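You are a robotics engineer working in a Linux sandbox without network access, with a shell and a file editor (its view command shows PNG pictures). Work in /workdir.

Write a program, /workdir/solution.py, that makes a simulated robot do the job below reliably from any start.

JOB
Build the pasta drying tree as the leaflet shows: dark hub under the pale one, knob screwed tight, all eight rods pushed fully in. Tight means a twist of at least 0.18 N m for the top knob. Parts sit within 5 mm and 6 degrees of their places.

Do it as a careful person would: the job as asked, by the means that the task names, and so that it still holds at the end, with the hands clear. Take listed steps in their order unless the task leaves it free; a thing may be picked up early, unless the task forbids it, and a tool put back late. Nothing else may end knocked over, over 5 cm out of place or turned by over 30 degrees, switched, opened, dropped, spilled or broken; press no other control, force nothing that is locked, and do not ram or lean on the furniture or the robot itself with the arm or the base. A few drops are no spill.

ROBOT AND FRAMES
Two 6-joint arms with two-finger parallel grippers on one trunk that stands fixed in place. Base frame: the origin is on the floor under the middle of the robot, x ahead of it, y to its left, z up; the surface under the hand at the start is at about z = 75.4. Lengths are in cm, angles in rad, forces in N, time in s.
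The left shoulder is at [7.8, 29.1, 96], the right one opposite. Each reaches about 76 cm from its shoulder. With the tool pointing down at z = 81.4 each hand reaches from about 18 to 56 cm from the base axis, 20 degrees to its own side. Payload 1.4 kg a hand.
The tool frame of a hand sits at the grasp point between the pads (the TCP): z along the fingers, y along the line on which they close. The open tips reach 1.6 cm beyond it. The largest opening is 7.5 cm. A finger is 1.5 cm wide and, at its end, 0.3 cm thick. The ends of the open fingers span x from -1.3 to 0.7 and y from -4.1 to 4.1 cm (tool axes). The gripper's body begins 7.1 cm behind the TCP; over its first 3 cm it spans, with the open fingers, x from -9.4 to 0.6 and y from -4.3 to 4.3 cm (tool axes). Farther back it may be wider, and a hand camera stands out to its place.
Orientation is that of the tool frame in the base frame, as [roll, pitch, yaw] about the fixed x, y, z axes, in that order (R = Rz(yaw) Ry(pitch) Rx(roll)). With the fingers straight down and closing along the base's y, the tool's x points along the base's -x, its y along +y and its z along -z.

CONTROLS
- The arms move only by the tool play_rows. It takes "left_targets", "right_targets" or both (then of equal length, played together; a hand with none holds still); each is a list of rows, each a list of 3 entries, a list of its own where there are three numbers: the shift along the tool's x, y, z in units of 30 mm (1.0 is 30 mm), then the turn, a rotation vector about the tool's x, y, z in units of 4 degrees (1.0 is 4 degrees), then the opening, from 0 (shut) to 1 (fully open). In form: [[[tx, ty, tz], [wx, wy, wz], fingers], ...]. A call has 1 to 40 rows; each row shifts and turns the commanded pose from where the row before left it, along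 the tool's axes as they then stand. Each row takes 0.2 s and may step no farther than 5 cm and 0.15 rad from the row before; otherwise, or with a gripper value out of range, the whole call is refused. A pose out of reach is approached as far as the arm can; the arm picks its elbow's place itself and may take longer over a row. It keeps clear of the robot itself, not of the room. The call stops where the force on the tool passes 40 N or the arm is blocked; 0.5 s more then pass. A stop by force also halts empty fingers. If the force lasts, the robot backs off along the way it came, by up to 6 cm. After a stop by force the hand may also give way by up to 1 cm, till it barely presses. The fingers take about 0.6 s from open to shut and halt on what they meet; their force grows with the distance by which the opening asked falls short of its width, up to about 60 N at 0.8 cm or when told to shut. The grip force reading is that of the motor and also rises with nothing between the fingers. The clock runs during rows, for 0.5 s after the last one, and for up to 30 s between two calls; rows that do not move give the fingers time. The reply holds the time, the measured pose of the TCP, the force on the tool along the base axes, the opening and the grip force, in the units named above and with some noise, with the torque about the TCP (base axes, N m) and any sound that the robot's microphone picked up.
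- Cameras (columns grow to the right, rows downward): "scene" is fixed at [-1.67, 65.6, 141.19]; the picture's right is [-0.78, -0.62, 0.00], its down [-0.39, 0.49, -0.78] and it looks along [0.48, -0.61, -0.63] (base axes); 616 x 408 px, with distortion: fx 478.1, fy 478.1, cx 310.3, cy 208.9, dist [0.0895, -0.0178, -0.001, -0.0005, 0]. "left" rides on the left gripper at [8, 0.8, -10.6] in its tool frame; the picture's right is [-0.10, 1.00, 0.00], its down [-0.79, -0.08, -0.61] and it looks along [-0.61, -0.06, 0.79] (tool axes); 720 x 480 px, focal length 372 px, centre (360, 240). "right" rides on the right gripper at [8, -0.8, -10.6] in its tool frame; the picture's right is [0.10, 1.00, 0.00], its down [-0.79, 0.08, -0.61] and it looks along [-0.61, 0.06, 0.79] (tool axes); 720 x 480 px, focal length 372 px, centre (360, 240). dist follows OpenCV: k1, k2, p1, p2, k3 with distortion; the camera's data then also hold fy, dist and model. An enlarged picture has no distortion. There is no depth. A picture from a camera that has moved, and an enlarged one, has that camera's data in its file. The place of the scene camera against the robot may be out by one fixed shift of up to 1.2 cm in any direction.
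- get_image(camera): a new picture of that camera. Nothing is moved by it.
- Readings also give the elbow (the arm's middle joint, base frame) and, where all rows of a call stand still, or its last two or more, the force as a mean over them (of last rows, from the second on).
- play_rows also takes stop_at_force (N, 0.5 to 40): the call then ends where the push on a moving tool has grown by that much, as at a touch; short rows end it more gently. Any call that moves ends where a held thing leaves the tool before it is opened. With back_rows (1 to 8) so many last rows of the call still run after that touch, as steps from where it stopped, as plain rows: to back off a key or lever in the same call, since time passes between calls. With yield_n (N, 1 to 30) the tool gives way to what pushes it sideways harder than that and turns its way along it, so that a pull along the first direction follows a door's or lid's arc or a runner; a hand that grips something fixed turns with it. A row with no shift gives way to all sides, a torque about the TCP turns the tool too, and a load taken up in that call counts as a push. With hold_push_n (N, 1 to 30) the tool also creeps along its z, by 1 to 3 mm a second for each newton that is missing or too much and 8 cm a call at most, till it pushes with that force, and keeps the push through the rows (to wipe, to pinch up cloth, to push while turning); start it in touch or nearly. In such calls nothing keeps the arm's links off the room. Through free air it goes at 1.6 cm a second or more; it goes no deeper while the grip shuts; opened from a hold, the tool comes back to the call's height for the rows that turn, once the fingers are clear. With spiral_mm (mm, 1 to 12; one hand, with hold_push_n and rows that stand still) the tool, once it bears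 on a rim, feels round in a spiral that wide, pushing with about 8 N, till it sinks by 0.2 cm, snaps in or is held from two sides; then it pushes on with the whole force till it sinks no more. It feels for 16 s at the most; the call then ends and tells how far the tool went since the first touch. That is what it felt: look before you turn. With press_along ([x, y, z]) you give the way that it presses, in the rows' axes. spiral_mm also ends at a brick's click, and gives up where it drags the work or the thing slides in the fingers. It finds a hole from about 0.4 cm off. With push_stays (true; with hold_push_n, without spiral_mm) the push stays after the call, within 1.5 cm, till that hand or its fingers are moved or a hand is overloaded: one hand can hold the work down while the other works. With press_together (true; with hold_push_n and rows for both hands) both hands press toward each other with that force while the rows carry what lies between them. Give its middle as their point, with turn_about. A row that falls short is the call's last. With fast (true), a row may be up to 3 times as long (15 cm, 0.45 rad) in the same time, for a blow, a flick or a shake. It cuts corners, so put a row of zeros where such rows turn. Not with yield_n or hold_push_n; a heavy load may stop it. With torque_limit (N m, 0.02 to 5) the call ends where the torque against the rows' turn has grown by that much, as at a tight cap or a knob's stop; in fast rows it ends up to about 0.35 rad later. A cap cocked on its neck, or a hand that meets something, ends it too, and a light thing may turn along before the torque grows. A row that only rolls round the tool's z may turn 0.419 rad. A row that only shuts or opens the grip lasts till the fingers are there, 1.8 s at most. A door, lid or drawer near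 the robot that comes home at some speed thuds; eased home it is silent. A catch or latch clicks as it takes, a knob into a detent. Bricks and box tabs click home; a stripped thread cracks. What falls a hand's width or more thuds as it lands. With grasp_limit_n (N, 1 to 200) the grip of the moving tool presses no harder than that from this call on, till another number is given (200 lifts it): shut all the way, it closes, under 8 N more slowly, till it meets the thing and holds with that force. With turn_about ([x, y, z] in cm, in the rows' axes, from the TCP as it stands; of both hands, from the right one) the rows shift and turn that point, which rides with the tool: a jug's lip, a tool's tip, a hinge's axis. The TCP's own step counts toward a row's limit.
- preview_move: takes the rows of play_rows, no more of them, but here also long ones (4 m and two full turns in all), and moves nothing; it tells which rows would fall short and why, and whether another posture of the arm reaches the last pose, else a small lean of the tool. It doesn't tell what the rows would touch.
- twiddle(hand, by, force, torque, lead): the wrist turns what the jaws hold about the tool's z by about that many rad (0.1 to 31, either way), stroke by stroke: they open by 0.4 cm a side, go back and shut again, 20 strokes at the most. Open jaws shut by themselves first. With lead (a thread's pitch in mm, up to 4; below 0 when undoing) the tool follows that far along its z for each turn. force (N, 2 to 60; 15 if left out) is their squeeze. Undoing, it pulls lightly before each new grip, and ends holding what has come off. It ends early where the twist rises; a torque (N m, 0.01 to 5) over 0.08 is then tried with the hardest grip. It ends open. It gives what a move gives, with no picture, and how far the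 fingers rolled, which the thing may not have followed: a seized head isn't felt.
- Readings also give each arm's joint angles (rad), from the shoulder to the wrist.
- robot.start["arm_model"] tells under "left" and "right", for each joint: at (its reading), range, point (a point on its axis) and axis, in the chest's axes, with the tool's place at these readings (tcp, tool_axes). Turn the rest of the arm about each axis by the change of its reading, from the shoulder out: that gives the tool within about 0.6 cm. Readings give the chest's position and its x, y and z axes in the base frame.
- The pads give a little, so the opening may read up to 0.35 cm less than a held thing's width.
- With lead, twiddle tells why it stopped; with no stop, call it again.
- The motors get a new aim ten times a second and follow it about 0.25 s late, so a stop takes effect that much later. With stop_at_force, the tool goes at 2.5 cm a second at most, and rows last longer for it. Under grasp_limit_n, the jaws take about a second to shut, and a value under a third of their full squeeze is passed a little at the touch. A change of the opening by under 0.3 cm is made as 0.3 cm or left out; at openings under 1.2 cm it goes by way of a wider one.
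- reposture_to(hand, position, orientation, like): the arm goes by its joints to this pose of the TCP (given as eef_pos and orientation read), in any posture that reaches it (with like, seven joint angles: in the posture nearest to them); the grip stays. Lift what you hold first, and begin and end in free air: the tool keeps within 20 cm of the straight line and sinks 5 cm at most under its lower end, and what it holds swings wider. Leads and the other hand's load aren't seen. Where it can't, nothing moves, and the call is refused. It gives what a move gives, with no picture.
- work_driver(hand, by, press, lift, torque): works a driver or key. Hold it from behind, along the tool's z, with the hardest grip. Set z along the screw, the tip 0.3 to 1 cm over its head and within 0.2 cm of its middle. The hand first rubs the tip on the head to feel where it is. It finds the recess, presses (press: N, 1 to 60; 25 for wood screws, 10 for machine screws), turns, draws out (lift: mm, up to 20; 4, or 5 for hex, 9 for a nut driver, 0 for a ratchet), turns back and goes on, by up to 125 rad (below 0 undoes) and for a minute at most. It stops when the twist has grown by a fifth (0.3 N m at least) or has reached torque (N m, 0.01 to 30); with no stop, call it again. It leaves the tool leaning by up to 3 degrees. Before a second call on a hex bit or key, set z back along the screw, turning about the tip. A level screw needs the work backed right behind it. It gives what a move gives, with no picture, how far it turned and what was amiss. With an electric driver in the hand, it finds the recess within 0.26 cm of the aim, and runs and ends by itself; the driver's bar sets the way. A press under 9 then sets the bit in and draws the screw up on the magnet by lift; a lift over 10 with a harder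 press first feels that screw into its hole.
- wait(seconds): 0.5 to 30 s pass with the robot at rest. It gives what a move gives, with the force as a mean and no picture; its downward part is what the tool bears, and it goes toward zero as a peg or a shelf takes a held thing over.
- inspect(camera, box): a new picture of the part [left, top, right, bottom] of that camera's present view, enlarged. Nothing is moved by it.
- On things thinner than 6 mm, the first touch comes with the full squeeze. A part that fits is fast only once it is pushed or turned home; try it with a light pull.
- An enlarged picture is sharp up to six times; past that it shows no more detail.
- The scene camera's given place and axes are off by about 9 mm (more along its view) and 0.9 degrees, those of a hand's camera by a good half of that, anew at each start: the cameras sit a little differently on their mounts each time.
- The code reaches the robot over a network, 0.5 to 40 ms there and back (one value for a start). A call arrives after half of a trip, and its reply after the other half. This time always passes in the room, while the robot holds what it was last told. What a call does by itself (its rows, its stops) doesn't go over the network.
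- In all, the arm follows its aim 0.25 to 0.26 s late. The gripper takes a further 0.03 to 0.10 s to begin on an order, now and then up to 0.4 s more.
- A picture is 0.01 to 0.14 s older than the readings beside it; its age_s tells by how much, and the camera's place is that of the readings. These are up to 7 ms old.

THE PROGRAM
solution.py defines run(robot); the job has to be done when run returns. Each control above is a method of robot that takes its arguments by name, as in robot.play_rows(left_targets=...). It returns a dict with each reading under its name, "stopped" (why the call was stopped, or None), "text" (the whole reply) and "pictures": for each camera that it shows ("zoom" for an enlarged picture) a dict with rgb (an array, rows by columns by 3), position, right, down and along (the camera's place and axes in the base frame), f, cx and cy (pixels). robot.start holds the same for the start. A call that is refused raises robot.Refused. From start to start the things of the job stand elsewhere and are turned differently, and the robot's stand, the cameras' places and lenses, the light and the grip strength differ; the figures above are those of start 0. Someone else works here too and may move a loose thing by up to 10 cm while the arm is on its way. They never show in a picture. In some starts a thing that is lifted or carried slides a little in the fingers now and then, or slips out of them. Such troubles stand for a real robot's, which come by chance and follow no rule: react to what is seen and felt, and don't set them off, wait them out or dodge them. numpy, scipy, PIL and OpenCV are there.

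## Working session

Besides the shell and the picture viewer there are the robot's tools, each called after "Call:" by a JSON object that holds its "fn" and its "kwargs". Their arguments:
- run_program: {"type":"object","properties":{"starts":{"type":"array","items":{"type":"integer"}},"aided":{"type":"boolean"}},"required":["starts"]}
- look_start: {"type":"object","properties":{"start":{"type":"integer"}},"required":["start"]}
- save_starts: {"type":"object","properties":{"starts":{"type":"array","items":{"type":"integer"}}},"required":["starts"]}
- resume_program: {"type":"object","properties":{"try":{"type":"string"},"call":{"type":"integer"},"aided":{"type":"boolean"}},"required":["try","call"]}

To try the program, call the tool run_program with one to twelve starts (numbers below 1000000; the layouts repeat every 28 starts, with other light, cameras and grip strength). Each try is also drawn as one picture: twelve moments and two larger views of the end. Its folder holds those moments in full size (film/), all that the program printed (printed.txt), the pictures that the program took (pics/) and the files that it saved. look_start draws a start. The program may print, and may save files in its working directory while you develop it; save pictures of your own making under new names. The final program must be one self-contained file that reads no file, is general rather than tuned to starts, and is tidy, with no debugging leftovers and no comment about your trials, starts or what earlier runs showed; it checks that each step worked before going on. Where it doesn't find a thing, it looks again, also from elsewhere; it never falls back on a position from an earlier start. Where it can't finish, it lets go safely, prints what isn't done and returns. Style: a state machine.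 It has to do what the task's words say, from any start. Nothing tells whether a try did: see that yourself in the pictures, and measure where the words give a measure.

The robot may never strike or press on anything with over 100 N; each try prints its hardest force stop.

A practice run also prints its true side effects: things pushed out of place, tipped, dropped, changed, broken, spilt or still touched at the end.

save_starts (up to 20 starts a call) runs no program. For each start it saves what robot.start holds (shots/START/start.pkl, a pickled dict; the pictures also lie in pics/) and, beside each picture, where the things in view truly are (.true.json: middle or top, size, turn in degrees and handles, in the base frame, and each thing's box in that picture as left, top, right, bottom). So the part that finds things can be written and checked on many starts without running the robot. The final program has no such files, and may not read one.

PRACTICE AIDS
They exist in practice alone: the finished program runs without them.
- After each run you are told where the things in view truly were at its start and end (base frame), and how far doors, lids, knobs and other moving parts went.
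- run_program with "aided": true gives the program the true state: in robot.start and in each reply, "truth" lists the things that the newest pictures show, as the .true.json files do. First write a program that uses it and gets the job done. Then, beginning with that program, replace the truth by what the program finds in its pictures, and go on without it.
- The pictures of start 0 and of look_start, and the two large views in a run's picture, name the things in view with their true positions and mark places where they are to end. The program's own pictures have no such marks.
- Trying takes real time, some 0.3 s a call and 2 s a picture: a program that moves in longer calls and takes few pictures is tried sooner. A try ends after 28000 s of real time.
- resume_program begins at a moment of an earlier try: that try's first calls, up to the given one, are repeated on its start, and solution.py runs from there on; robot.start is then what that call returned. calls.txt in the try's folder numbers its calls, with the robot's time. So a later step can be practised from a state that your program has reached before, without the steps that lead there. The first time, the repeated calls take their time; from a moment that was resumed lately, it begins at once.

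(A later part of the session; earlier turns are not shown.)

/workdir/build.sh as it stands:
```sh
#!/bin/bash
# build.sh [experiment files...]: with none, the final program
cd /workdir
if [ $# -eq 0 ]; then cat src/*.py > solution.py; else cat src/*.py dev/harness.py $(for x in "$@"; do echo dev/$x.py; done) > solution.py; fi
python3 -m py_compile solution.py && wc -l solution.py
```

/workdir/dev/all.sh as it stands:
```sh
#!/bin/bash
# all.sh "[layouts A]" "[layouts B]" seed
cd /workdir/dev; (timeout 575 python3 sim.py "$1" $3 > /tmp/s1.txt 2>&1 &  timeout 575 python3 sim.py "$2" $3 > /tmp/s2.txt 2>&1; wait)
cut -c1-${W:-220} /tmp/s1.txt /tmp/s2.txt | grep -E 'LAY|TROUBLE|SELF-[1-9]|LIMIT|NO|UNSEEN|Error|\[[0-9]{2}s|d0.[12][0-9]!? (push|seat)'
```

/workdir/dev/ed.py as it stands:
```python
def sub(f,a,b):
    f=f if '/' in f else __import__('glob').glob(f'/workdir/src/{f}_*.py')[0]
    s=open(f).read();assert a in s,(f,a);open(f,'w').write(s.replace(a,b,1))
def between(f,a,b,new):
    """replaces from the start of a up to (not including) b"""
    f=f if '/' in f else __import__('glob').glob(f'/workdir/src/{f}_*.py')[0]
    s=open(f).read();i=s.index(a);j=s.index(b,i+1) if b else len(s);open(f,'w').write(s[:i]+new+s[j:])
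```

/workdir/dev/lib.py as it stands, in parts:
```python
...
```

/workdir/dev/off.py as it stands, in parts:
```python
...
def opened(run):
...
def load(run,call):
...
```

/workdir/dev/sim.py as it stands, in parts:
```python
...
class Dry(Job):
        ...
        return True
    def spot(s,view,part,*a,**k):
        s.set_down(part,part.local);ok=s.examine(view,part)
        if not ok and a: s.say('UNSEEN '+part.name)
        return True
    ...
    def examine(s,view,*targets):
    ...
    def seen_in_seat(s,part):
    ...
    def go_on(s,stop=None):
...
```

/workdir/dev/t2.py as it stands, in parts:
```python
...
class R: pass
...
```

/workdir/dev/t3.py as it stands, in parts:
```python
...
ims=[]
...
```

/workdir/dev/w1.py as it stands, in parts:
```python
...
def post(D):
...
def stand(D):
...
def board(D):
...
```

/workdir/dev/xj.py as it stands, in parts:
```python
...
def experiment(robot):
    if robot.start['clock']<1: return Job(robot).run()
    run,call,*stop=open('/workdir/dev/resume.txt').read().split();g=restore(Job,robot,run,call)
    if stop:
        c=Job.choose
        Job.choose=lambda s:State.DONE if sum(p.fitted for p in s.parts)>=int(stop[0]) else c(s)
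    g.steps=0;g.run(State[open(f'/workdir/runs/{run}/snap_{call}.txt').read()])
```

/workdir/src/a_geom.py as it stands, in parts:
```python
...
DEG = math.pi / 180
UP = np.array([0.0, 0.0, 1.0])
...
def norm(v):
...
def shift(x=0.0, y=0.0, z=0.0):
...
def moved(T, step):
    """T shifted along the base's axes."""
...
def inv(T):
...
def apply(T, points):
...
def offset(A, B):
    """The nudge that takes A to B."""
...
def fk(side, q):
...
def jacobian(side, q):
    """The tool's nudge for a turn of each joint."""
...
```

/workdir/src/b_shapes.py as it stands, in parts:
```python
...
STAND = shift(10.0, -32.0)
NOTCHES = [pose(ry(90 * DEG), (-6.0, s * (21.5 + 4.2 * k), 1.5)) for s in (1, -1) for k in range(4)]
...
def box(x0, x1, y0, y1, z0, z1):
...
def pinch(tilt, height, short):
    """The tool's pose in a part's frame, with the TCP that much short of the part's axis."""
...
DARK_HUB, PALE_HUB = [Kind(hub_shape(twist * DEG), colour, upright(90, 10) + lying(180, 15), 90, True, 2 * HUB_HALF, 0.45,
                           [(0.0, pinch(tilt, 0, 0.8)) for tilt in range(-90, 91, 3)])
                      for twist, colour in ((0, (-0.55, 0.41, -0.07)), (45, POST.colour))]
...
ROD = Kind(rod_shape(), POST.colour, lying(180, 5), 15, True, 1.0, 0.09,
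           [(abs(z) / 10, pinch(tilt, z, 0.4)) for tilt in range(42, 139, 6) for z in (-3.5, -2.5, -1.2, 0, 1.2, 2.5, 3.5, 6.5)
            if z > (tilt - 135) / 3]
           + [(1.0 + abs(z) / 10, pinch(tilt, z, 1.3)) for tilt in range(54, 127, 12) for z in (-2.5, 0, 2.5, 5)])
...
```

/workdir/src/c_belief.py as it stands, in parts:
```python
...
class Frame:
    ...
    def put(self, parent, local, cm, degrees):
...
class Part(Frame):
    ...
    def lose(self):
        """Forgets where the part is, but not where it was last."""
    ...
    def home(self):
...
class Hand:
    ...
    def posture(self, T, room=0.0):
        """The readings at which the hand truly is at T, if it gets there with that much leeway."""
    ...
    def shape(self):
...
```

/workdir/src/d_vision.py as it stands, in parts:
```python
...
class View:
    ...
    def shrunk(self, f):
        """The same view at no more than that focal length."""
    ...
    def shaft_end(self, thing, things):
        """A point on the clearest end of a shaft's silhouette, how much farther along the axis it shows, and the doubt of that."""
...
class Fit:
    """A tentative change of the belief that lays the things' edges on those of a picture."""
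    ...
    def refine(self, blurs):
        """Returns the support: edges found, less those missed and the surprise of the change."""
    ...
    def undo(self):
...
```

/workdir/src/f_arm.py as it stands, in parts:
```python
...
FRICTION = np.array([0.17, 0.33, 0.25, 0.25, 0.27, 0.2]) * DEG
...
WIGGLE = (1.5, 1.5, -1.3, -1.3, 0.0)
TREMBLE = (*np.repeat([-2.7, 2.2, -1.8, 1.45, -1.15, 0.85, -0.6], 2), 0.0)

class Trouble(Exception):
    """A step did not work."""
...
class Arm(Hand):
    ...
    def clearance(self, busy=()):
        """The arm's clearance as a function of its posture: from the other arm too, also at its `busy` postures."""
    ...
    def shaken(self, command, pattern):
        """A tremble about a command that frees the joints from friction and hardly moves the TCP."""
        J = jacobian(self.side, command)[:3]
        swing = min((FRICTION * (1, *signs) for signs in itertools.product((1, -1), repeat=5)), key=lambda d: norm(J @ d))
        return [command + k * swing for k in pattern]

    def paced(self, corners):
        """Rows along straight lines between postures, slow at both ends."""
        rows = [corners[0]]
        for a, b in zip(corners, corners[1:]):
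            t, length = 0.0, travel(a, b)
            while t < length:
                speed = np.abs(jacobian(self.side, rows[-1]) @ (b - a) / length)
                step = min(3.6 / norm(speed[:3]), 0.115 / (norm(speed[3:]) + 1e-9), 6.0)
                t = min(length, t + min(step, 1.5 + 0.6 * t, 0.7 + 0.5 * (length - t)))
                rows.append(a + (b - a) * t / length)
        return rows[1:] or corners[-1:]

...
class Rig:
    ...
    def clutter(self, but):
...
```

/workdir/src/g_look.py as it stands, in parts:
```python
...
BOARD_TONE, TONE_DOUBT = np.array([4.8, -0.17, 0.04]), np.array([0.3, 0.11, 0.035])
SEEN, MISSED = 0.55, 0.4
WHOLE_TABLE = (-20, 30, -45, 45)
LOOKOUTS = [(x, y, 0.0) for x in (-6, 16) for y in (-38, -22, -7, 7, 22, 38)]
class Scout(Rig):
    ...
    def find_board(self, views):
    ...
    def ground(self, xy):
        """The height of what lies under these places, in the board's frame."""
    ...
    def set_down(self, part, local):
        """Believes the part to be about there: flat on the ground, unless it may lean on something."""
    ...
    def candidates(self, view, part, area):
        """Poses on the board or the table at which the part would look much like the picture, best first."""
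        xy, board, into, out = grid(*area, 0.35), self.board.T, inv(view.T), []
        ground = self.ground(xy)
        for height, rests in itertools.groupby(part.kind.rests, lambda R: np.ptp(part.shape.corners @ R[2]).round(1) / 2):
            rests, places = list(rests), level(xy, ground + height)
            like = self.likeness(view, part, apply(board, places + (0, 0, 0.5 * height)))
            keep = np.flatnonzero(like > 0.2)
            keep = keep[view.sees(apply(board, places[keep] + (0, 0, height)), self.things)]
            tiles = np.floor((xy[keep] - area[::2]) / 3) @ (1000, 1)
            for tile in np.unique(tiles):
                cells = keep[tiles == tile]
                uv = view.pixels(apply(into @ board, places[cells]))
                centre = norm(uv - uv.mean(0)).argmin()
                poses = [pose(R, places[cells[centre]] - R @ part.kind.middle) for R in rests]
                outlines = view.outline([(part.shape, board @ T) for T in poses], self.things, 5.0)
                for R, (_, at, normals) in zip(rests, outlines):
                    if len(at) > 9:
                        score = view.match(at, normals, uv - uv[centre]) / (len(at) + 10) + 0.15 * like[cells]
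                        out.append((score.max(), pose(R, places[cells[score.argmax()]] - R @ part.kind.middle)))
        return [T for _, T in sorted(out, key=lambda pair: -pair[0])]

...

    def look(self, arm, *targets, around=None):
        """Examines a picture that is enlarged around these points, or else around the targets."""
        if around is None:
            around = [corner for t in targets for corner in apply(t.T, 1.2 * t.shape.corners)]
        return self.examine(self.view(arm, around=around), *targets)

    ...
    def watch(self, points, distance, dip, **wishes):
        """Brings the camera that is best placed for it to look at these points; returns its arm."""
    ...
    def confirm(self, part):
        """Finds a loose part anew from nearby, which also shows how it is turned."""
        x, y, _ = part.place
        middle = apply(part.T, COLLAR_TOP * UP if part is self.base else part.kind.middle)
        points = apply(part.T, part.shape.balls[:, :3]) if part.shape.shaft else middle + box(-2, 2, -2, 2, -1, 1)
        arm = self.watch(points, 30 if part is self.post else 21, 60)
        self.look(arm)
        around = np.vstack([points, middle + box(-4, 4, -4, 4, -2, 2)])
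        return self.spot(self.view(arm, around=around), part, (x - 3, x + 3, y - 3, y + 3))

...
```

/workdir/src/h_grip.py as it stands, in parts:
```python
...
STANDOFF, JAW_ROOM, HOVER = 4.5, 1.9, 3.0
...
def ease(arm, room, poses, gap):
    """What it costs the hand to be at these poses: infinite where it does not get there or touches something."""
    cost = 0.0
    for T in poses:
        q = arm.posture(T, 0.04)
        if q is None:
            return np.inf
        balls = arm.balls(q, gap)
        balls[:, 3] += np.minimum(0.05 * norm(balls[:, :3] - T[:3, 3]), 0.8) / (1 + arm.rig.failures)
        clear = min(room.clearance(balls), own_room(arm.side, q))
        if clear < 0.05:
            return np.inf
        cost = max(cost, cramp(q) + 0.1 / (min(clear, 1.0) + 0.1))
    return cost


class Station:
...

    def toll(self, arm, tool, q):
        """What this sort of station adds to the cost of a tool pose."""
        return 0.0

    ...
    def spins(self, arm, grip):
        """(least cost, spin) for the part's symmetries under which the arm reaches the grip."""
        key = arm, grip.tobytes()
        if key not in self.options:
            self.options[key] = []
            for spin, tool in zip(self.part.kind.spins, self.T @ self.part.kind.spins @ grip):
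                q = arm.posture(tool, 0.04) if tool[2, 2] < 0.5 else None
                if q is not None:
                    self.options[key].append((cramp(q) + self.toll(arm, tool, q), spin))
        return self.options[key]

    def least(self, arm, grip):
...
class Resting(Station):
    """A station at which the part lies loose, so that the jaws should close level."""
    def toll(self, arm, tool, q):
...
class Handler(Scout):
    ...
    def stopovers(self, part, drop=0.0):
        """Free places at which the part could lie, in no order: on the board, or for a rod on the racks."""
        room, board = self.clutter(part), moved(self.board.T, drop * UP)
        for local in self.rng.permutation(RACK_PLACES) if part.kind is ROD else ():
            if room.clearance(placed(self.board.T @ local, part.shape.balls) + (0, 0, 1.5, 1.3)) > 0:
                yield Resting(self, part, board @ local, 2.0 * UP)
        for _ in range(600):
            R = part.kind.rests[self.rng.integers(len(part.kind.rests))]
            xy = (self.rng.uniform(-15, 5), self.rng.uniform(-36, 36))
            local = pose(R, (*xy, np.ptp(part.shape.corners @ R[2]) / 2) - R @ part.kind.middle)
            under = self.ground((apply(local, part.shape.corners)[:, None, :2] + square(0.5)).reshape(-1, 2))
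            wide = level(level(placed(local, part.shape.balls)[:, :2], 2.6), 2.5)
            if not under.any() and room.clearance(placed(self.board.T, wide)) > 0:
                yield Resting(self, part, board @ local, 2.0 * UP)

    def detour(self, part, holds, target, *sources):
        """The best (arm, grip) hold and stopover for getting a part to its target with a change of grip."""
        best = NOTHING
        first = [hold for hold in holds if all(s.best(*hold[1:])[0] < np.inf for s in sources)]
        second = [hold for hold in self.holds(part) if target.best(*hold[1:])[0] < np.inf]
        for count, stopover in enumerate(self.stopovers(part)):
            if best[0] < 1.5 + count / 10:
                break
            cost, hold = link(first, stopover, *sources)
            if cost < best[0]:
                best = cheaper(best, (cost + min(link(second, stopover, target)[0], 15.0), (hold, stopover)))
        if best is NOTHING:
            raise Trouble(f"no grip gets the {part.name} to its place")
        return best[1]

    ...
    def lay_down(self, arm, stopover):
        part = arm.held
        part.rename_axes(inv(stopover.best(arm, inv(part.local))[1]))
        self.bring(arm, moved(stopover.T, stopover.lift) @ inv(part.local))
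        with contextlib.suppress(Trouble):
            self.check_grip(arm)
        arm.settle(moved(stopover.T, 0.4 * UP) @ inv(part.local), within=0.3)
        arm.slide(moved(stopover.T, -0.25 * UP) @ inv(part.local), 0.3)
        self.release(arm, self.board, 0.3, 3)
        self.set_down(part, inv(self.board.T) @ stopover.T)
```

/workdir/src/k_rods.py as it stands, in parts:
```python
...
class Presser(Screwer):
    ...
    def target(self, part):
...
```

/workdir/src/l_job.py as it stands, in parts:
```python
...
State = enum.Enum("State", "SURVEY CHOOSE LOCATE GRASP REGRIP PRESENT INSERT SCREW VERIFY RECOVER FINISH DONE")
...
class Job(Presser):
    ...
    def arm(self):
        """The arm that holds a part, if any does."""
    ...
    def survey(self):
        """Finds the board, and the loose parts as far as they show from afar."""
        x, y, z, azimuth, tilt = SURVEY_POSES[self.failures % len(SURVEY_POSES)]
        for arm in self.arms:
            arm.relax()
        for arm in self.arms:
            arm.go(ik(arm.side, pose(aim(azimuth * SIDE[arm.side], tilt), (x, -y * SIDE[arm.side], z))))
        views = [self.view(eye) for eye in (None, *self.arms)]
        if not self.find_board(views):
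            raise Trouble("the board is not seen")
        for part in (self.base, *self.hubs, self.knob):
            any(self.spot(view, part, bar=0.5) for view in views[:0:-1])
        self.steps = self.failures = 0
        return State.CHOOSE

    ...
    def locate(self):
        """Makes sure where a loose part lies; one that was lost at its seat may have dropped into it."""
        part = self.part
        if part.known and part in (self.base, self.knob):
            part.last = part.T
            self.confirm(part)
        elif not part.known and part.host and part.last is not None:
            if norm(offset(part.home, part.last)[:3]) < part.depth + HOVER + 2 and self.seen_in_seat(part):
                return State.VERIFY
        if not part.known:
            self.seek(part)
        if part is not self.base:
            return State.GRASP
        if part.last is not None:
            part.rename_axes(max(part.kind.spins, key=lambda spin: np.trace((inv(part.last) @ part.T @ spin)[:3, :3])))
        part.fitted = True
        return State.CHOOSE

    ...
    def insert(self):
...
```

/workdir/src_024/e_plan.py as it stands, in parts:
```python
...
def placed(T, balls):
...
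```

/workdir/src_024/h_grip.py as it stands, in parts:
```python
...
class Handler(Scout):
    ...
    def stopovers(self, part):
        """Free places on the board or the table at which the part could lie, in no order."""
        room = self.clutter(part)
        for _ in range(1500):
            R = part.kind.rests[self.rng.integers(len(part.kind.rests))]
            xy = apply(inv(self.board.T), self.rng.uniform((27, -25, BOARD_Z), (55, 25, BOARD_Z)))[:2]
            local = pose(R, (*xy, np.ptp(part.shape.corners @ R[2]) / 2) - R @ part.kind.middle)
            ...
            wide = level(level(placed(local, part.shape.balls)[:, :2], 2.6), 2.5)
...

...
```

```bash
cd /workdir && cp -r src src_025 && cd dev && cat > /tmp/e.py <<'E'
import sys;sys.path.insert(0,'/workdir/dev')
from ed import *
between('g','    def spot(','    def look(','''    def sighting(self, view, part, area, not_at):
        """The best (merit, pose in the board's frame, view) at which a picture shows the part."""
        part.anchor, tried, best = None, [], (0.0, None, view)
        others, room = self.things, self.clutter(part)
        middle = apply(self.board.T, (np.mean(area[:2]), np.mean(area[2:]), 0))
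        coarse = view if area is WHOLE_TABLE else view.shrunk(13 * norm(middle - view.T[:3, 3]))
        for T in self.candidates(coarse, part, area):
            place = apply(T, part.kind.middle)
            near = [R for p, R in tried if norm(place - p) < 2]
            if len(tried) > 19:
                break
            if len(near) > 11 or sum(R[2] @ T[2, :3] > 0.9 for R in near) > 3 or any(norm(place - p) < 2 for p in not_at):
                continue
            self.set_down(part, T)
            if room.clearance(placed(part.T, part.shape.balls)) < -1.0:
                continue
            tried.append((place, T[:3, :3]))
            rough, fit = Fit(self.belief, coarse, [part], others), Fit(self.belief, view, [part], others)
            rough.refine((4, 2.5, 1.5))
            fit.refine((2, 1.2, 1))
            balls = placed(part.T, part.shape.balls)
            likeness = self.likeness(view, part, balls[:, :3]).mean()
            merit = fit.found.get(part, 0) / (fit.sought.get(part, 0) + 7) - 0.005 * fit.cost + 0.3 * min(likeness - 0.3, 0)
            if merit > best[0] and room.clearance(balls) > -0.6 and likeness > 0.15:
                if not part.shape.shaft or view.shaft_end(part, others):
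                    best = (merit, part.local, view)
            fit.undo()
        part.anchor = None
        return best

    def spot(self, views, part, bar=LIKELY, area=WHOLE_TABLE, not_at=()):
        """Seeks a part in an area (x, x, y, y) of the board's frame. Returns whether some picture shows it that well."""
        merit, local, view = max((self.sighting(view, part, area, not_at) for view in views), key=lambda found: found[0])
        if merit > bar:
            self.set_down(part, local)
            self.examine(view, part)
        return part.known

''')
sub('g','SEEN, MISSED = 0.55, 0.4','SURE, SEEN, LIKELY, MISSED = 0.69, 0.55, 0.45, 0.4')
between('g','        return self.spot(self.view(arm, around=around)',None,'''        bar = SURE - 0.02 * min(self.failures, 4)
        return self.spot([self.view(arm, around=around)], part, bar, (x - 3, x + 3, y - 3, y + 3))

    def seek(self, part):
        """Finds a loose part from nearby: where it is believed to be, else wherever a picture suggests it."""
        part.last, wrong = part.T if part.known else part.last, []
        last = np.zeros(3) if part.last is None else apply(inv(self.board.T) @ part.last, part.kind.middle)
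        for place in [None] * part.known + [*self.arms, None, *sorted(LOOKOUTS, key=lambda p: norm(p - last))]:
            try:
                if not part.known:
                    view = self.view(self.lookout(place) if type(place) is tuple else place)
                    self.examine(view)
                    self.spot([view], part, not_at=wrong)
                if part.known:
                    wrong.append(part.place)
                    if self.confirm(part):
                        return
            except Trouble:
                part.anchor = None
        raise Trouble(f"the {part.name} is nowhere to be seen")

    def lookout(self, place):
        return self.watch(apply(self.board.T, place + box(-5, 5, -5, 5, 0, 1)), 30, 65)


''')
between('l','        for part in (self.base, *self.hubs, self.knob):','        self.steps = self.failures = 0','''        small = (*self.hubs, self.knob)
        guesses = {part: part.local for part in (self.base, *small) if self.spot(views[1:], part)}
        for part in small:
            part.lose()
        for part in small:
            if part in guesses:
                self.set_down(part, guesses[part])
            with contextlib.suppress(Trouble):
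                self.seek(part)
''')
sub('l','"""Finds the board, and the loose parts as far as they show from afar."""','"""Finds the board and the base from afar, and the small parts from nearby."""')
between('l','        if part.known and part in (self.base, self.knob):','        if part is not self.base:','''        if not part.known and part.host and part.last is not None:
            if norm(offset(part.home, part.last)[:3]) < part.depth + HOVER + 2 and self.seen_in_seat(part):
                return State.VERIFY
        for other in (*self.hubs, self.knob) if self.failures > 1 and not part.known else ():
            if not other.begun:
                other.lose()
        if not part.known or not part.shape.shaft:
            self.seek(part)
''')
sub('b','[(0.0, pinch(tilt, 0, 0.8)) for tilt in range(-90, 91, 3)]','[(0.0, pinch(tilt, 0.3, 0.8)) for tilt in range(-90, 91, 3)]')
between('f','        J = jacobian(self.side, command)[:3]','    def paced(','''        J = fk(self.side, command)[:3, :3] @ jacobian(self.side, command)[:3]
        swing = min((FRICTION * (1, *signs) for signs in itertools.product((1, -1), repeat=5)), key=lambda d: norm(J @ d))
        return [command + k * math.copysign(1, J[2] @ swing) * swing for k in pattern]

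''')
sub('f','"""A tremble about a command that frees the joints from friction and hardly moves the TCP."""','"""A tremble about a command, upward first, that frees the joints from friction and hardly moves the TCP."""')
sub('f','np.repeat([-2.7, 2.2, -1.8, 1.45, -1.15, 0.85, -0.6], 2)','np.repeat([2.7, -2.2, 1.8, -1.45, 1.15, -0.85, 0.6], 2)')
E
python3 /tmp/e.py; grep -n "spot\|Resting" ../src/*.py xj.py sim.py t3.py | cut -c1-170
```

```text
../src/g_look.py:169:    def spot(self, views, part, bar=LIKELY, area=WHOLE_TABLE, not_at=()):
../src/g_look.py:231:        return self.spot([self.view(arm, around=around)], part, bar, (x - 3, x + 3, y - 3, y + 3))
../src/g_look.py:242:                    self.spot([view], part, not_at=wrong)
../src/h_grip.py:81:class Resting(Station):
../src/h_grip.py:106:        return Resting(self, part, part.T, UP * (6.0 if part is self.post else 2.0))
../src/h_grip.py:113:                yield Resting(self, part, board @ local, 2.0 * UP)
../src/h_grip.py:121:                yield Resting(self, part, board @ local, 2.0 * UP)
../src/l_job.py:49:        guesses = {part: part.local for part in (self.base, *small) if self.spot(views[1:], part)}
../src/l_job.py:202:            spots = (s for s in self.stopovers(arm.held, drop) if s.best(arm, inv(arm.held.local))[0] < np.inf)
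../src/l_job.py:203:            for stopover in itertools.islice(spots, 3):
xj.py:17:wrap(Job,'spot',lambda g,r,v,p,*a:f"{p.name} {r} "+(f"{apply(p.T,p.kind.middle)} z{p.T[:3,2]}" if r else ''))
sim.py:53:    def spot(s,view,part,*a,**k):
t3.py:12:            if V[i] in ok and g.spot(V[i],part): break
```

```bash
cd /workdir/dev && cat > /tmp/e.py <<'E'
import sys;sys.path.insert(0,'/workdir/dev')
from ed import *
sub('l','''            if not other.begun:
                other.lose()
''','''            if other.parent is self.board:
                other.lose()
        if not part.known and part is self.post:
            self.check_stand()
''')
sub('g','''    def lookout(self, place):''','''    def check_stand(self):
        """Looks whether the post is in its stand."""
        self.post.put(self.board, STAND, 0.15, 1.5)
        if not self.look(self.watch(apply(self.post.T, self.post.shape.balls[:, :3]), 35, 30), self.post):
            self.post.lose()

    def lookout(self, place):''')
sub('g','''        ground = self.ground(xy)
''','''        ground = self.ground(xy) + (part.kind is ROD) * (np.abs(np.abs(xy) - (6.0, 27.8)) < (2.5, 7.8)).all(1) * (xy[:, 0] < 0)
''')
between('h','class Resting(Station):','    def toll(self, arm, tool, q):\n        return 5','''class Resting(Station):
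    """A station at which the part lies loose, or is let go just over that; the jaws should close level there."""

    def __init__(self, rig, part, local, drop=0.0, lift=2.0):
        super().__init__(rig, part, moved(rig.board.T @ local, drop * UP), lift * UP)
        self.local = local

''')
sub('h','return Resting(self, part, part.T, UP * (6.0 if part is self.post else 2.0))','return Resting(self, part, inv(self.board.T) @ part.T, lift=6.0 if part is self.post else 2.0)')
sub('h','room, board = self.clutter(part), moved(self.board.T, drop * UP)','room = self.clutter(part)')
sub('h','yield Resting(self, part, board @ local, 2.0 * UP)','yield Resting(self, part, local, drop)')
sub('h','yield Resting(self, part, board @ local, 2.0 * UP)','yield Resting(self, part, local, drop)')
sub('h','enumerate(self.stopovers(part)):','enumerate(self.stopovers(part, 0.0 if sources else 0.2 * min(1 + self.failures, 4))):')
sub('h','self.set_down(part, inv(self.board.T) @ stopover.T)','self.set_down(part, stopover.local)')
sub('h','0.8) / (1 + arm.rig.failures)','0.8) / (1 + arm.rig.failures + 0.5 * bool(arm.held))')
sub('h','q = arm.posture(T, 0.04)\n        if q is None:\n            return np.inf','q = arm.posture(T, 0.025 if arm.held else 0.04)\n        if q is None:\n            return np.inf')
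sub('h','q = arm.posture(tool, 0.04) if tool[2, 2] < 0.5 else None','q = arm.posture(tool, 0.025) if tool[2, 2] < 0.5 else None')
sub('/workdir/dev/sim.py','''    def spot(s,view,part,*a,**k):
        s.set_down(part,part.local);ok=s.examine(view,part)''','''    def spot(s,views,part,*a,**k):
        if not part.known: s.set_down(part,s.places[part])
        s.set_down(part,part.local);ok=s.examine(views[-1],part)''')
E
python3 /tmp/e.py; sed -n '/def lay_down/,$p' ../src/h_grip.py; cat t3.py; cat lib.py
```

```text
    def lay_down(self, arm, stopover):
        part = arm.held
        part.rename_axes(inv(stopover.best(arm, inv(part.local))[1]))
        self.bring(arm, moved(stopover.T, stopover.lift) @ inv(part.local))
        with contextlib.suppress(Trouble):
            self.check_grip(arm)
        arm.settle(moved(stopover.T, 0.4 * UP) @ inv(part.local), within=0.3)
        arm.slide(moved(stopover.T, -0.25 * UP) @ inv(part.local), 0.3)
        self.release(arm, self.board, 0.3, 3)
        self.set_down(part, stopover.local)


from lib import *
from t2 import truth,R
ims=[]
for n in map(int,sys.argv[1:]) if len(sys.argv)>1 else range(28):
    r=R();r.start=pickle.load(open(f'/workdir/shots/{n}/start.pkl','rb'));g=Scout(r);tr=truth(n);p=tr['square post']['centre'];bx,by=p[0]-9,p[1]+32
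    t=time.time();V=[g.view(a,r.start['pictures'][a.side if a else 'scene']) for a in (None,g.left,g.right)]
    T=g.rough_board(V);ok=g.find_board(V)
    s=f"{n} rough {dg(offset(shift(bx-1,by,76.6),T))[[0,1,5]]} {[int(v in ok) for v in V]} {dg(offset(shift(bx-1,by,76.6),g.board.T))[[0,1,2,5]]} {time.time()-t:.1f}s"
    for part,name in [(g.base,'marble base'),(g.hubs[0],'dark hub'),(g.hubs[1],'pale hub'),(g.knob,'top knob')]:
        t=time.time()
        for i in (1,2,0):
            if V[i] in ok and g.spot(V[i],part): break
        if part.known and name in tr:
            c=apply(part.local,part.middle)+(bx-1,by,76.6);s+=f" | {name[:4]} v{i} {norm(c-tr[name]['centre']):.2f} tilt {math.acos(min(1,part.local[2,2]))/DEG:.0f}/{tr[name]['tilt']} yaw {(math.atan2(part.local[1,0],part.local[0,0])/DEG+45)%90-45:.0f} {time.time()-t:.1f}s"
        else: s+=f" | {name[:4]} NONE {time.time()-t:.1f}s"
    print(s,flush=True)
import pickle,json,sys,glob,time,os
os.environ.setdefault('OMP_NUM_THREADS','1');os.environ.setdefault('OPENBLAS_NUM_THREADS','1')
sys.path.insert(0,'/workdir/dev')
for _f in sorted(glob.glob('/workdir/src/[a-w]_*.py')): exec(compile(open(_f).read(),_f,'exec'),globals())
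from mont import mont
np.set_printoptions(precision=2,suppress=True,linewidth=200)
def overlay(fit,scale=1):
    view=fit.view
    im=cv2.resize(view.rgb,None,fx=scale,fy=scale,interpolation=cv2.INTER_CUBIC).copy()
    for _,uv,n in fit.outlines(fit.things):
        if not len(uv): continue
        w,wt=view.peaks(uv,n,3); ok=(wt*(abs(w)<1.5)).max(1)>0.4
        for (u,v),o in zip(uv,ok): cv2.circle(im,(int(((u+.5)*scale-.5)*16),int(((v+.5)*scale-.5)*16)),20,(0,255,0) if o else (255,0,0),-1,cv2.LINE_AA,4)
    return im
def dg(d): return np.r_[d[:3],d[3:]/DEG]
```

```bash
cd /workdir/dev && cat > t33.py <<'E'
from off import *
for run in sys.argv[1:]:
    g,views,files=opened(run);c=sorted(views)[:3];V=[];tr={}
    for k in c:
        V.append(load(run,k)[1]);tr.update({t['name']:t for t in g.truth or []})
    t0=time.time();ok=g.find_board(V);s=f'{run} {ok}'
    for p,n in((g.base,'marble base'),(g.hubs[0],'dark hub'),(g.hubs[1],'pale hub'),(g.knob,'top knob')):
        m=[g.sighting(v,p,WHOLE_TABLE,())[0] for v in V[1:]]
        g.spot(V[1:],p);s+=f" | {p.name} {m[0]:.2f} {m[1]:.2f} "+(f"{norm(p.T[:2,3]-tr[n]['centre'][:2]):.1f}" if p.known and n in tr else 'NONE' if not p.known else '?')
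    print(s,f'{(time.time()-t0)/2:.0f}s',flush=True)
E
(python3 t33.py $(cd ../runs; ls -d 025_*) > /tmp/o1 2>&1 &  python3 t33.py $(cd ../runs; ls -d 024_*) > /tmp/o2 2>&1; wait); cat /tmp/o1 /tmp/o2
```

```text
025_start56 True | base 0.76 0.72 0.7 | dark hub 0.73 0.44 0.7 | pale hub 0.66 0.43 0.6 | knob 0.55 0.62 0.4 22s
025_start58 True | base 0.74 0.76 0.4 | dark hub 0.73 0.42 0.7 | pale hub 0.78 0.41 0.8 | knob 0.41 0.58 0.8 20s
025_start60 True | base 0.72 0.75 0.4 | dark hub 0.74 0.33 0.4 | pale hub 0.79 0.43 0.4 | knob 0.36 0.51 0.8 18s
025_start64 True | base 0.78 0.76 0.6 | dark hub 0.75 0.38 0.7 | pale hub 0.74 0.47 0.7 | knob 0.37 0.47 0.2 17s
025_start67 True | base 0.36 0.81 0.1 | dark hub 0.75 0.54 0.2 | pale hub 0.75 0.59 0.4 | knob 0.00 0.64 0.1 18s
025_start72 True | base 0.74 0.73 0.1 | dark hub 0.68 0.41 0.1 | pale hub 0.68 0.40 0.2 | knob 0.60 0.52 1.5 21s
025_start73 True | base 0.74 0.74 0.8 | dark hub 0.64 0.42 0.9 | pale hub 0.71 0.50 0.8 | knob 0.00 0.64 1.4 20s
025_start80 True | base 0.74 0.78 ? | dark hub 0.78 0.73 0.5 | pale hub 0.68 0.49 0.4 | knob 0.00 0.47 1.0 24s
025_start82 True | base 0.82 0.72 0.7 | dark hub 0.76 0.00 0.6 | pale hub 0.74 0.41 0.6 | knob 0.26 0.00 NONE 20s
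025_start83 True | base 0.78 0.74 0.7 | dark hub 0.71 0.00 0.2 | pale hub 0.61 0.44 76.5 | knob 0.50 0.00 2.0 23s
024_start28 True | base 0.76 0.73 0.4 | dark hub 0.72 0.30 0.4 | pale hub 0.65 0.43 0.3 | knob 0.63 0.67 0.6 21s
024_start30 True | base 0.71 0.74 1.1 | dark hub 0.75 0.61 1.3 | pale hub 0.73 0.30 1.4 | knob 0.38 0.54 2.7 19s
024_start39 True | base 0.38 0.81 0.5 | dark hub 0.79 0.45 0.6 | pale hub 0.78 0.57 0.6 | knob 0.41 0.64 0.4 18s
024_start43 True | base 0.76 0.29 0.6 | dark hub 0.74 0.38 0.7 | pale hub 0.72 0.42 0.8 | knob 0.46 0.67 0.6 19s
024_start46 True | base 0.79 0.74 1.6 | dark hub 0.75 0.46 1.4 | pale hub 0.75 0.49 1.4 | knob 0.37 0.60 1.9 20s
024_start52 True | base 0.72 0.76 ? | dark hub 0.66 0.72 1.1 | pale hub 0.65 0.50 0.7 | knob 0.00 0.48 61.3 23s
024_start54 True | base 0.83 0.69 0.2 | dark hub 0.78 0.34 0.4 | pale hub 0.80 0.36 0.5 | knob 0.00 0.00 NONE 18s
024_start55 True | base 0.78 0.73 0.6 | dark hub 0.75 0.37 0.5 | pale hub 0.70 0.42 0.5 | knob 0.52 0.33 1.4 22s
```

```bash
cd /workdir/dev && cat > t34.py <<'E'
from off import *
for run,call,k in (('025_start73',551,2),('025_start73',574,2),('025_start72',53,0),('025_start72',53,2),('025_start67',52,1),('025_start67',53,1),('025_start67',54,5)):
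    g,v=load(run,call);g.examine(v);r=g.rods[k];T=r.T;r.lose();t=time.time()
    m,local,_=g.sighting(v,r,WHOLE_TABLE,())
    print(run,call,k,round(m,2),local is not None and (g.board.T@local)[:3,3]-T[:3,3],round(time.time()-t))
E
python3 t34.py; cd ..; dev/all.sh "[24,11,27,2]" "[16,26,8,1]" 3 | grep -E "LAYOUT|TROUB|Err" | cut -c1-260
```

```text
025_start73 551 2 0.91 [-0.7   0.01 -0.02] 2
025_start73 574 2 0.91 [-1.94  0.04 -0.01] 2
025_start72 53 0 0.47 [23.52 14.72 -2.32] 2
025_start72 53 2 0.47 [23.52  6.31 -2.32] 2
025_start67 52 1 0.87 [-0.35  0.01  0.  ] 2
025_start67 53 1 0.76 [-0.35 -0.    0.  ] 3
025_start67 54 5 0.67 [ 1.75  0.01 -0.01] 3
LAYOUT 24 (58, 3) FINISH  troubles 0 clock 1168 pics 144 cpu 54
LAYOUT 11 [38.0, -7.0] FINISH  troubles 0 clock 1095 pics 134 cpu 64
LAYOUT 27 [53.0, 8.0] FINISH  troubles 0 clock 1153 pics 145 cpu 67
 knob   take r az0t42r0 LAY[33.77  9.9 ] take l az-34t0r-94 d0.04 seat1 0.04 screw l 18 az18t70r0 TROUBLE(SCREW: a place is out of the left arm's reach) seat1 0.04 [9s]
LAYOUT 2 [43.0, -7.0] FINISH  troubles 1 clock 1173 pics 141 cpu 76
LAYOUT 16 [53.0, 8.0] FINISH  troubles 0 clock 1154 pics 146 cpu 64
 rod 4   135 take l az-180t6r180 TROUBLE(REGRIP: no clear way for the left arm) LAY[ 31.  -18.5] take r az180t6r180 d0.06 SELF-0.9 SELF-1.6 SELF-1.9 SELF-1.5 SELF-1.1 push r az38t60r-93 z3 hold az-72t82r0 SELF-1.6 SELF-1
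LAYOUT 26 [38.0, 3.0] FINISH  troubles 1 clock 1136 pics 148 cpu 151
LAYOUT 8 [38.0, -2.0] FINISH  troubles 0 clock 1094 pics 136 cpu 64
LAYOUT 1 [48.0, 3.0] FINISH  troubles 0 clock 1143 pics 145 cpu 73
```

```bash
cd /workdir && cat dev/all.sh; for s in 4 5 6 7 8; do dev/all.sh "[11]" "[26]" $s | grep -E "LAYOUT|TROUB|Err|LAY\[|SELF|LIMIT" | sed 's/\( SELF-[0-9.]*\)\( SELF-[0-9.]*\)*/\1../g' | cut -c1-230; done
```

```text
#!/bin/bash
# all.sh "[layouts A]" "[layouts B]" seed
cd /workdir/dev; (timeout 575 python3 sim.py "$1" $3 > /tmp/s1.txt 2>&1 &  timeout 575 python3 sim.py "$2" $3 > /tmp/s2.txt 2>&1; wait)
cut -c1-${W:-220} /tmp/s1.txt /tmp/s2.txt | grep -E 'LAY|TROUBLE|SELF-[1-9]|LIMIT|NO|UNSEEN|Error|\[[0-9]{2}s|d0.[12][0-9]!? (push|seat)'
 rod 8  -135 take r az0t24r0 d0.04 push r az76t28r34 z-1 hold az-66t91r0 SELF-1.1.. seat1 0.07 [6s]
LAYOUT 11 [38.0, -7.0] FINISH  troubles 0 clock 1100 pics 130 cpu 67
LAYOUT 26 [38.0, 3.0] FINISH  troubles 0 clock 1080 pics 132 cpu 63
LAYOUT 11 [38.0, -7.0] FINISH  troubles 0 clock 1095 pics 135 cpu 65
LAYOUT 26 [38.0, 3.0] FINISH  troubles 0 clock 1079 pics 131 cpu 65
LAYOUT 11 [38.0, -7.0] FINISH  troubles 0 clock 1093 pics 130 cpu 69
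 rod 4   135 take l az-0t24r0 d0.04 push l az-94t38r-56 z-2 hold az96t55r0 SELF-0.9.. seat1 0.08 [5s]
LAYOUT 26 [38.0, 3.0] FINISH  troubles 0 clock 1083 pics 133 cpu 61
 rod 6   180 take r az-0t18r0 d0.05 push r az70t62r80 z0 hold az-54t64r0 SELF-1.0.. seat1 0.07 [6s]
LAYOUT 11 [38.0, -7.0] FINISH  troubles 0 clock 1088 pics 130 cpu 64
 rod 4   135 take l az180t12r-180 TROUBLE(REGRIP: no clear way for the left arm) LAY[ 32.6 -24.8] take r az-0t12r0 d0.05 push r az59t61r-83 z-0 hold az-96t64r0 SELF-1.0..
LAYOUT 26 [38.0, 3.0] FINISH  troubles 1 clock 1151 pics 148 cpu 152
 rod 8  -135 take r az0t24r0 d0.04 push r az94t38r55 z-2 hold az-96t55r0 SELF-1.0.. seat1 0.07 [5s]
LAYOUT 11 [38.0, -7.0] FINISH  troubles 0 clock 1092 pics 134 cpu 59
LAYOUT 26 [38.0, 3.0] FINISH  troubles 0 clock 1082 pics 133 cpu 62
```

```bash
cd /workdir/dev && cat t29.py; cat > t35.py <<'E'
from sim import *
import sim
sim.out=lambda *a:None
n,seed=int(sys.argv[1]),int(sys.argv[2])
g=Dry(n,seed);g.go_on(lambda s,st:st is State.GRASP and s.part.kind is ROD and sum(r.fitted for r in s.rods)>=6 and s.part.home[1,2]>0)
p=g.part;print(p.name,p.home[:3,2],[r.name for r in g.rods if not r.fitted]);tg=g.target(p)
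for a in g.arms:
    f=lambda st:''.join('.' if st.least(a,gr)==np.inf else 'x' if st.best(a,gr)[0]==np.inf else str(min(9,int(st.best(a,gr)[0]))) for c,gr in p.kind.grips)
    print(a.side,'tgt ',f(tg))
    for k in (0,1,2,3) if a is g.left else (4,7): print(a.side,'src',k,f(Resting(g,p,NOTCHES[k])))
print([(round(math.acos(-gr[2,2])/DEG),round((gr@shift(z=.4))[2,3],1)) for c,gr in p.kind.grips if tg.best(g.left,gr)[0]<np.inf])
E
(python3 t35.py 26 7 > /tmp/o1 2>&1 & python3 t35.py 26 3 > /tmp/o2 2>&1; wait); cat /tmp/o1 /tmp/o2
```

```text
from sim import *
import sim
n,seed,k=int(sys.argv[1]),int(sys.argv[2]),int(sys.argv[3])
sim.out=lambda *a:None
g=Dry(n,seed);g.go_on(lambda s,st:st is State.LOCATE and sum(r.fitted for r in s.rods)==k)
p=g.part;t=g.target(p);src=g.source(p);print(p.name,p.home[:3,2],p.T[:3,3])
for arm in g.arms:
  for s,nm in ((src,'src'),(t,'tgt')):
    D={}
    for (c,grip),(tilt,z,short) in zip(p.kind.grips,itertools.product(range(42,139,8),(-6.5,-3.5,-1.5,0,1.5,3.5,6.5),(.4,1.3))):
        if short<1 and s.best(arm,grip)[0]<np.inf: D.setdefault(tilt,[]).append(z)
    print(arm.side,nm,' '.join(f'{k}:{len(v)}' for k,v in D.items()))
grip=pinch(106,0,.4)
for arm in g.arms:
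  for c,spin in src.spins(arm,grip):
    T=src.T@spin@grip
    print(arm.side,desc(T),f'{c:.1f}',[(f'{leeway(q):.2f} {src.room.clearance(arm.balls(q,2.9)):.2f} {own_room(arm.side,q):.1f}' if q is not None else None) for q in [arm.posture(X) for X in (T,moved(T,src.lift),T@shift(z=-STANDOFF))]])
rod 4 [-0.71  0.71  0.  ] ['rod 4', 'rod 8']
left tgt  xxxxxx..xxxxx...xx......................................................xxxx....xxxxxxxx4444xxxx333333xx2222233x222223x2223x222x................xxxxxxxxxxxx
left src 0 xxx.....xxxxxx..xxxxxxx.xxxxxxxxxxxxxxxxxxxxxxxxxxxxxxxxxxxxxxxxxxxxxxxx0xxxxxxxxxxxxxxxxxxxxxxxxxxxxxxxxxxxxxxxxxxxxxxxxxxxxxxxxxxx000x000x000xxx0xxxxxxxxx
left src 1 xxx.....xxxxxx..xxxxxxx.xxxxxxxxxxxxxxxxxxxxxxxx000000xx000000xx0000000x0xx0000xxxxxx00xxxxxxx0xxxxxxxxxxxxxxxxxxxxxxxxxxxxxxxxx01xx000x000x0000xx00xxx0xxxx
left src 2 xxx.....xxxxxx..xxxxxxx.xxxxxxxxxxxxxxxxxxxxxxxx000000xx000000xx0000000xxxx0000xxxxxx00xxxxxxx0xxxxxxxxxxxxxxxxxxxxxxxxxxxxxxxxx01xx000x000x0000xx00xxx0xxxx
left src 3 xxx....xxxxxxx.xxxxxxxxxxxxxxxxxxxxxxxxxxxxxxxxx000000xx000000xx0000000xxxx0000xxxxxx00xxxxxx00xxxxxxxxxxxxxxxxxxxxxxxxxxxxxxxxx0xxx000x000x0000xx00xxx0xxxx
right tgt  xxxxxxxxxxxxxxxxxxxxxxxxxxxxxxxxxx3xxxxxxx3x3x44xxx343x3xxx33x33xxx3x4xx3333x3xx43333x4xx3333xxx44333xxxxxx343xxxxxxxxxxxxxxxxxxxxxxxxxxxxxxxxxxxxxxxxxxxxxx
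right src 4 xxx....xxxxxxx.xxxxxxxxxxxxxxxxxxxxxxxxxxxxxxxxxxxxxx0xxxxxxxxxxxxxxxxxxxxxxxxxxxxxxxxxxxxxxxxxxxxxxxxxxxxxxxxxxxxxxxxxxxxx0xxxx0xxx000x000x0000x00xxx0xxxxx
right src 7 xxx.....xxxxxx..xxxxxxx.xxxxxxxxxxxxxxxxxxxxxxxx000000xx000000xx0000000x0000000xxxx0000xxxxx000xxxxxx00xxxxxxxxxxxxxxxxxxxx0xxxxxxxx000x000x00000000xx00xxxx
[(108, np.float64(-3.5)), (108, np.float64(-2.5)), (108, np.float64(-1.2)), (108, np.float64(0.0)), (114, np.float64(-3.5)), (114, np.float64(-2.5)), (114, np.float64(-1.2)), (114, np.float64(0.0)), (114, np.float64(1.2)), (114, np.float64(2.5)), (120, np.float64(-3.5)), (120, np.float64(-2.5)), (120, np.float64(-1.2)), (120, np.float64(0.0)), (120, np.float64(1.2)), (120, np.float64(2.5)), (120, np.float64(3.5)), (126, np.float64(-2.5)), (126, np.float64(-1.2)), (126, np.float64(0.0)), (126, np.float64(1.2)), (126, np.float64(2.5)), (126, np.float64(3.5)), (132, np.float64(0.0)), (132, np.float64(1.2)), (132, np.float64(2.5)), (132, np.float64(3.5)), (138, np.float64(1.2)), (138, np.float64(2.5)), (138, np.float64(3.5))]
rod 4 [-0.71  0.71  0.  ] ['rod 4', 'rod 8']
left tgt  xxxx....xxxxx...........................................................xxx.....xxxxxxxx44xxxxxx333334xx2222233x222223x2223x222x................xxxxxxxxxxxx
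left src 0 xxx.....xxxxx...xxxxxxx.xxxxxxxxxxxxxxxxxxxxxxxxx00000xxxxx000xx0x0xx00x0xxxxx0xxxxxxxxxxxxxxxxxxxxxxx0xxxxxxxxxxxxxxxxxxxxxxxxx0xx.000x000x00000x0xxxxxxxxx
left src 1 xxx.....xxxxx...xxxxxxx.xxxxxxxxxxxxxxxxxxxxxxxx000000xx000000xx0000000x0000000xxxxx000xxxxxx00xxxxxxx0xxxxxxxxxxxxxxxxxxxxxxxxx0xx.000x000x0000x000xxx0xxxx
left src 2 xxx.....xxxxx...xxxxxxx.xxxxxxxxxxxxxxxxxxxxxxxx000000xx000000xx0000000x0000000xxxxx000xxxxxx00xxxxxxx0xxxxxxxxxxxxxxxxxxxxxxxxx0xx.000x000x0000x000xxx0xxxx
left src 3 xxx....xxxxxx..xxxxxxxx.xxxxxxxxxxxxxxxxxxxxxxxx000000xx000000xx0000000x0000000xxxxx000xxxxxx00xxxxxxx0xxxxxxxxxxxxxxxxxxxxxxxxx0xx.000x000x00000000xxx0xxxx
right tgt  xxxxxxxxxxxxxxxxxxxxxxxxxxxxxxxxxxxxxxxxxx3xxxxxxx332xxx4x3322xxx33222xx3332323x3332222x3333222xxx33233xxxx333xxxxxxxxxxxxxxxxxxxxxxxxxxxxxxxxxxxxxxxxxxxxxx
right src 4 xxx....xxxxxx..xxxxxxxxxxxxxxxxxxxxxxxxxxxxxxxxxxx0000xxxxxx00xxxxxxx00xxxxxxxxxxxxxxxxxxxxxxxxxxxxxxxxxxxx0xxxxxxxxxxxxxxxxxxx00xxx000x000x0000000xx00xxx0x
right src 7 xxx.....xxxxx...xxxxxxx.xxxxxxxxxxxxxxxxxxxxxxxx000000xx000000xx0000000x0000000x0000000xxx00000xxxx0000xxxx0000xxxxxx0xxxxx0xxxxxxx.000x000x00000000x000xxx0
[(108, np.float64(-3.5)), (108, np.float64(-2.5)), (114, np.float64(-3.5)), (114, np.float64(-2.5)), (114, np.float64(-1.2)), (114, np.float64(0.0)), (114, np.float64(1.2)), (114, np.float64(2.5)), (120, np.float64(-3.5)), (120, np.float64(-2.5)), (120, np.float64(-1.2)), (120, np.float64(0.0)), (120, np.float64(1.2)), (120, np.float64(2.5)), (120, np.float64(3.5)), (126, np.float64(-2.5)), (126, np.float64(-1.2)), (126, np.float64(0.0)), (126, np.float64(1.2)), (126, np.float64(2.5)), (126, np.float64(3.5)), (132, np.float64(0.0)), (132, np.float64(1.2)), (132, np.float64(2.5)), (132, np.float64(3.5)), (138, np.float64(1.2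)), (138, np.float64(2.5)), (138, np.float64(3.5))]
```

```bash
cd /workdir && sed -i "s/wrap(Job,'spot',lambda g,r,v,p,\*a:/wrap(Job,'spot',lambda g,r,v,p,*a:/" dev/xj.py && ./build.sh xj
```

```text
2450 solution.py
```

Call:
{"fn": "run_program", "kwargs": {"starts": [108,100,95,111,57,62,78,71,77,76,59,69], "aided": true}}

```text
start 108: the program ran to its end; ended at 2054 s after 993 calls; force stops 0; side effects: none; picture: runs/026_start108/film.png
truly, at the start (base frame, cm): square post middle [67.0, -29.0, 90.8], turned -90.0 degrees; dark hub middle [67.0, 26.0, 78.0], turned -90.0 degrees; drying rod middle [51.0, 24.5, 78.1], turned 0.0 degrees; drying rod middle [51.0, 28.7, 78.1], turned 0.0 degrees; drying rod middle [51.0, 32.9, 78.1], turned 0.0 degrees; drying rod middle [51.0, 37.1, 78.1], turned 0.0 degrees; pale hub middle [67.0, 35.5, 78.0], turned -90.0 degrees; drying rod middle [51.0, -18.5, 78.1], turned 0.0 degrees; drying rod middle [51.0, -22.7, 78.1], turned 0.0 degrees; drying rod middle [51.0, -26.9, 78.1], turned 0.0 degrees; drying rod middle [51.0, -31.1, 78.1], turned 0.0 degrees; top knob middle [44.7, -36.5, 77.6], turned 131.0 degrees
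truly, at the end (base frame, cm): square post middle [58.0, 3.0, 92.0], turned -90.0 degrees; dark hub middle [58.0, 3.0, 100.7], turned -90.0 degrees; drying rod middle [51.0, 24.5, 78.1], turned 0.0 degrees; drying rod middle [51.0, 28.7, 78.1], turned 0.0 degrees; drying rod middle [51.0, 32.9, 78.1], turned 0.0 degrees; drying rod middle [51.0, 37.1, 78.1], turned 0.0 degrees; pale hub middle [58.0, 3.0, 103.5], turned 135.0 degrees; drying rod middle [51.0, -18.5, 78.1], turned 0.0 degrees; drying rod middle [51.0, -22.7, 78.1], turned 0.0 degrees; drying rod middle [51.0, -26.9, 78.1], turned 0.0 degrees; drying rod middle [51.0, -31.1, 78.1], turned 0.0 degrees; top knob middle [44.7, -36.5, 77.6], turned 131.0 degrees
p[ 27.31 -31.27 101.14] F[1.5 0.8 0.2] M[-0.06  0.    0.01] g7.46 0   
.......................................................................................................................................................................................................................................................................................................................................................................................................................................................................................................................................................................................................................................................................................................................................................................................................................................................................................................................................................................................................................................................................................................................................................................................................................................................................................................................................................................................................................................................................................................................................................................................................................................................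.........................................................................................................................................................................................................................................................................................................................................................................................................................................................................................................................................................................................................................................................................................................................................................................................................................................
wall 3323 cpu 699 calls 993

start 100: the program ran to its end; ended at 1806 s after 960 calls; force stops 0; side effects: none; picture: runs/026_start100/film.png
truly, at the start (base frame, cm): square post middle [62.0, -24.0, 90.8], turned -90.0 degrees; dark hub middle [62.0, 31.0, 78.0], turned -90.0 degrees; drying rod middle [46.0, 29.5, 78.1], turned 0.0 degrees; drying rod middle [46.0, 33.7, 78.1], turned 0.0 degrees; drying rod middle [46.0, 37.9, 78.1], turned 0.0 degrees; drying rod middle [46.0, 42.1, 78.1], turned 0.0 degrees; pale hub middle [62.0, 40.5, 78.0], turned -90.0 degrees; drying rod middle [46.0, -13.5, 78.1], turned 0.0 degrees; drying rod middle [46.0, -17.7, 78.1], turned 0.0 degrees; drying rod middle [46.0, -21.9, 78.1], turned 0.0 degrees; drying rod middle [46.0, -26.1, 78.1], turned 0.0 degrees; top knob middle [66.4, -12.5, 78.2], turned 41.0 degrees
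truly, at the end (base frame, cm): square post middle [53.0, 8.0, 92.0], turned -90.0 degrees; dark hub middle [53.0, 8.0, 100.7], turned -90.0 degrees; drying rod middle [53.0, 17.0, 100.6], turned -90.0 degrees; drying rod middle [43.9, 8.0, 100.4], turned 0.0 degrees; drying rod middle [59.3, 14.4, 103.5], turned 46.0 degrees; drying rod middle [46.6, 14.4, 103.5], turned -45.0 degrees; pale hub middle [53.0, 8.0, 103.5], turned -135.0 degrees; drying rod middle [62.0, 7.7, 100.6], turned -2.0 degrees; drying rod middle [52.9, -1.1, 100.6], turned 89.0 degrees; drying rod middle [59.5, 1.7, 103.2], turned -43.0 degrees; drying rod middle [46.4, 1.7, 103.5], turned 43.0 degrees; top knob middle [53.0, 8.0, 106.5], turned 47.0 degrees; marble base middle [53.0, 8.0, 78.9], turned -90.0 degrees; blue work board middle [52.0, 8.0, 77.5], turned -90.0 degrees
27.15 -31.06 101.19] F[ 2.  -0.5  2.8] M[ 0.06  0.04 -0.04] g2.96 0   
..................................................................................................................................................................................................................................................................................................................................................................................................................................................................................................................................................................................................................................................................................................................................................................................................................................................................................................................................................................................................................................................................................................................................................................................................................................................................................................................................................................................................................................................................................................................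..............................................................................................................................................................................................................................................................................................................................................................................................................................................................................................................................................................................................................................................................................................................................................................................................................................................................................................................................................................................
wall 4025 cpu 318 calls 960

start 95: the program ran to its end; ended at 1431 s after 793 calls; force stops 0; side effects: none; picture: runs/026_start95/film.png
truly, at the start (base frame, cm): square post middle [47.0, -39.0, 90.8], turned -90.0 degrees; dark hub middle [47.0, 16.0, 78.0], turned -90.0 degrees; drying rod middle [31.0, 14.5, 78.1], turned 0.0 degrees; drying rod middle [31.0, 18.7, 78.1], turned 0.0 degrees; drying rod middle [31.0, 22.9, 78.1], turned 0.0 degrees; drying rod middle [31.0, 27.1, 78.1], turned 0.0 degrees; pale hub middle [47.0, 25.5, 78.0], turned -90.0 degrees; drying rod middle [31.0, -28.5, 78.1], turned 0.0 degrees; drying rod middle [31.0, -32.7, 78.1], turned 0.0 degrees; drying rod middle [31.0, -36.9, 78.1], turned 0.0 degrees; drying rod middle [31.0, -41.1, 78.1], turned 0.0 degrees; top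 knob middle [52.6, -31.3, 78.2], turned -58.0 degrees; marble base middle [38.0, -7.0, 78.9], turned -90.0 degrees; blue work board middle [37.0, -7.0, 77.5], turned -90.0 degrees; pasta tree leaflet middle [67.5, -7.0, 88.7], turned -90.0 degrees
truly, at the end (base frame, cm): square post middle [37.9, -6.9, 92.0], turned -91.0 degrees; dark hub middle [37.9, -7.0, 100.7], turned -91.0 degrees; drying rod middle [38.3, 2.1, 100.4], turned -93.0 degrees; drying rod middle [28.8, -6.7, 100.6], turned -2.0 degrees; drying rod middle [44.3, -0.6, 103.5], turned 45.0 degrees; drying rod middle [31.6, -0.4, 103.5], turned -46.0 degrees; pale hub middle [37.9, -6.9, 103.5], turned -136.0 degrees; drying rod middle [46.9, -7.2, 100.7], turned -2.0 degrees; drying rod middle [37.6, -16.0, 100.7], turned -92.0 degrees; drying rod middle [44.2, -13.5, 103.5], turned -46.0 degrees; drying rod middle [31.4, -13.2, 103.6], turned 44.0 degrees; top knob middle [37.9, -6.9, 106.5], turned -20.0 degrees; marble base middle [37.9, -6.9, 78.9], turned -91.0 degrees; blue work board middle [37.0, -7.0, 77.5], turned -90.0 degrees
p[ 26.69 -31.12 101.26] F[0.4 2.8 2.9] M[ 0.    0.09 -0.08] g2.89 0   
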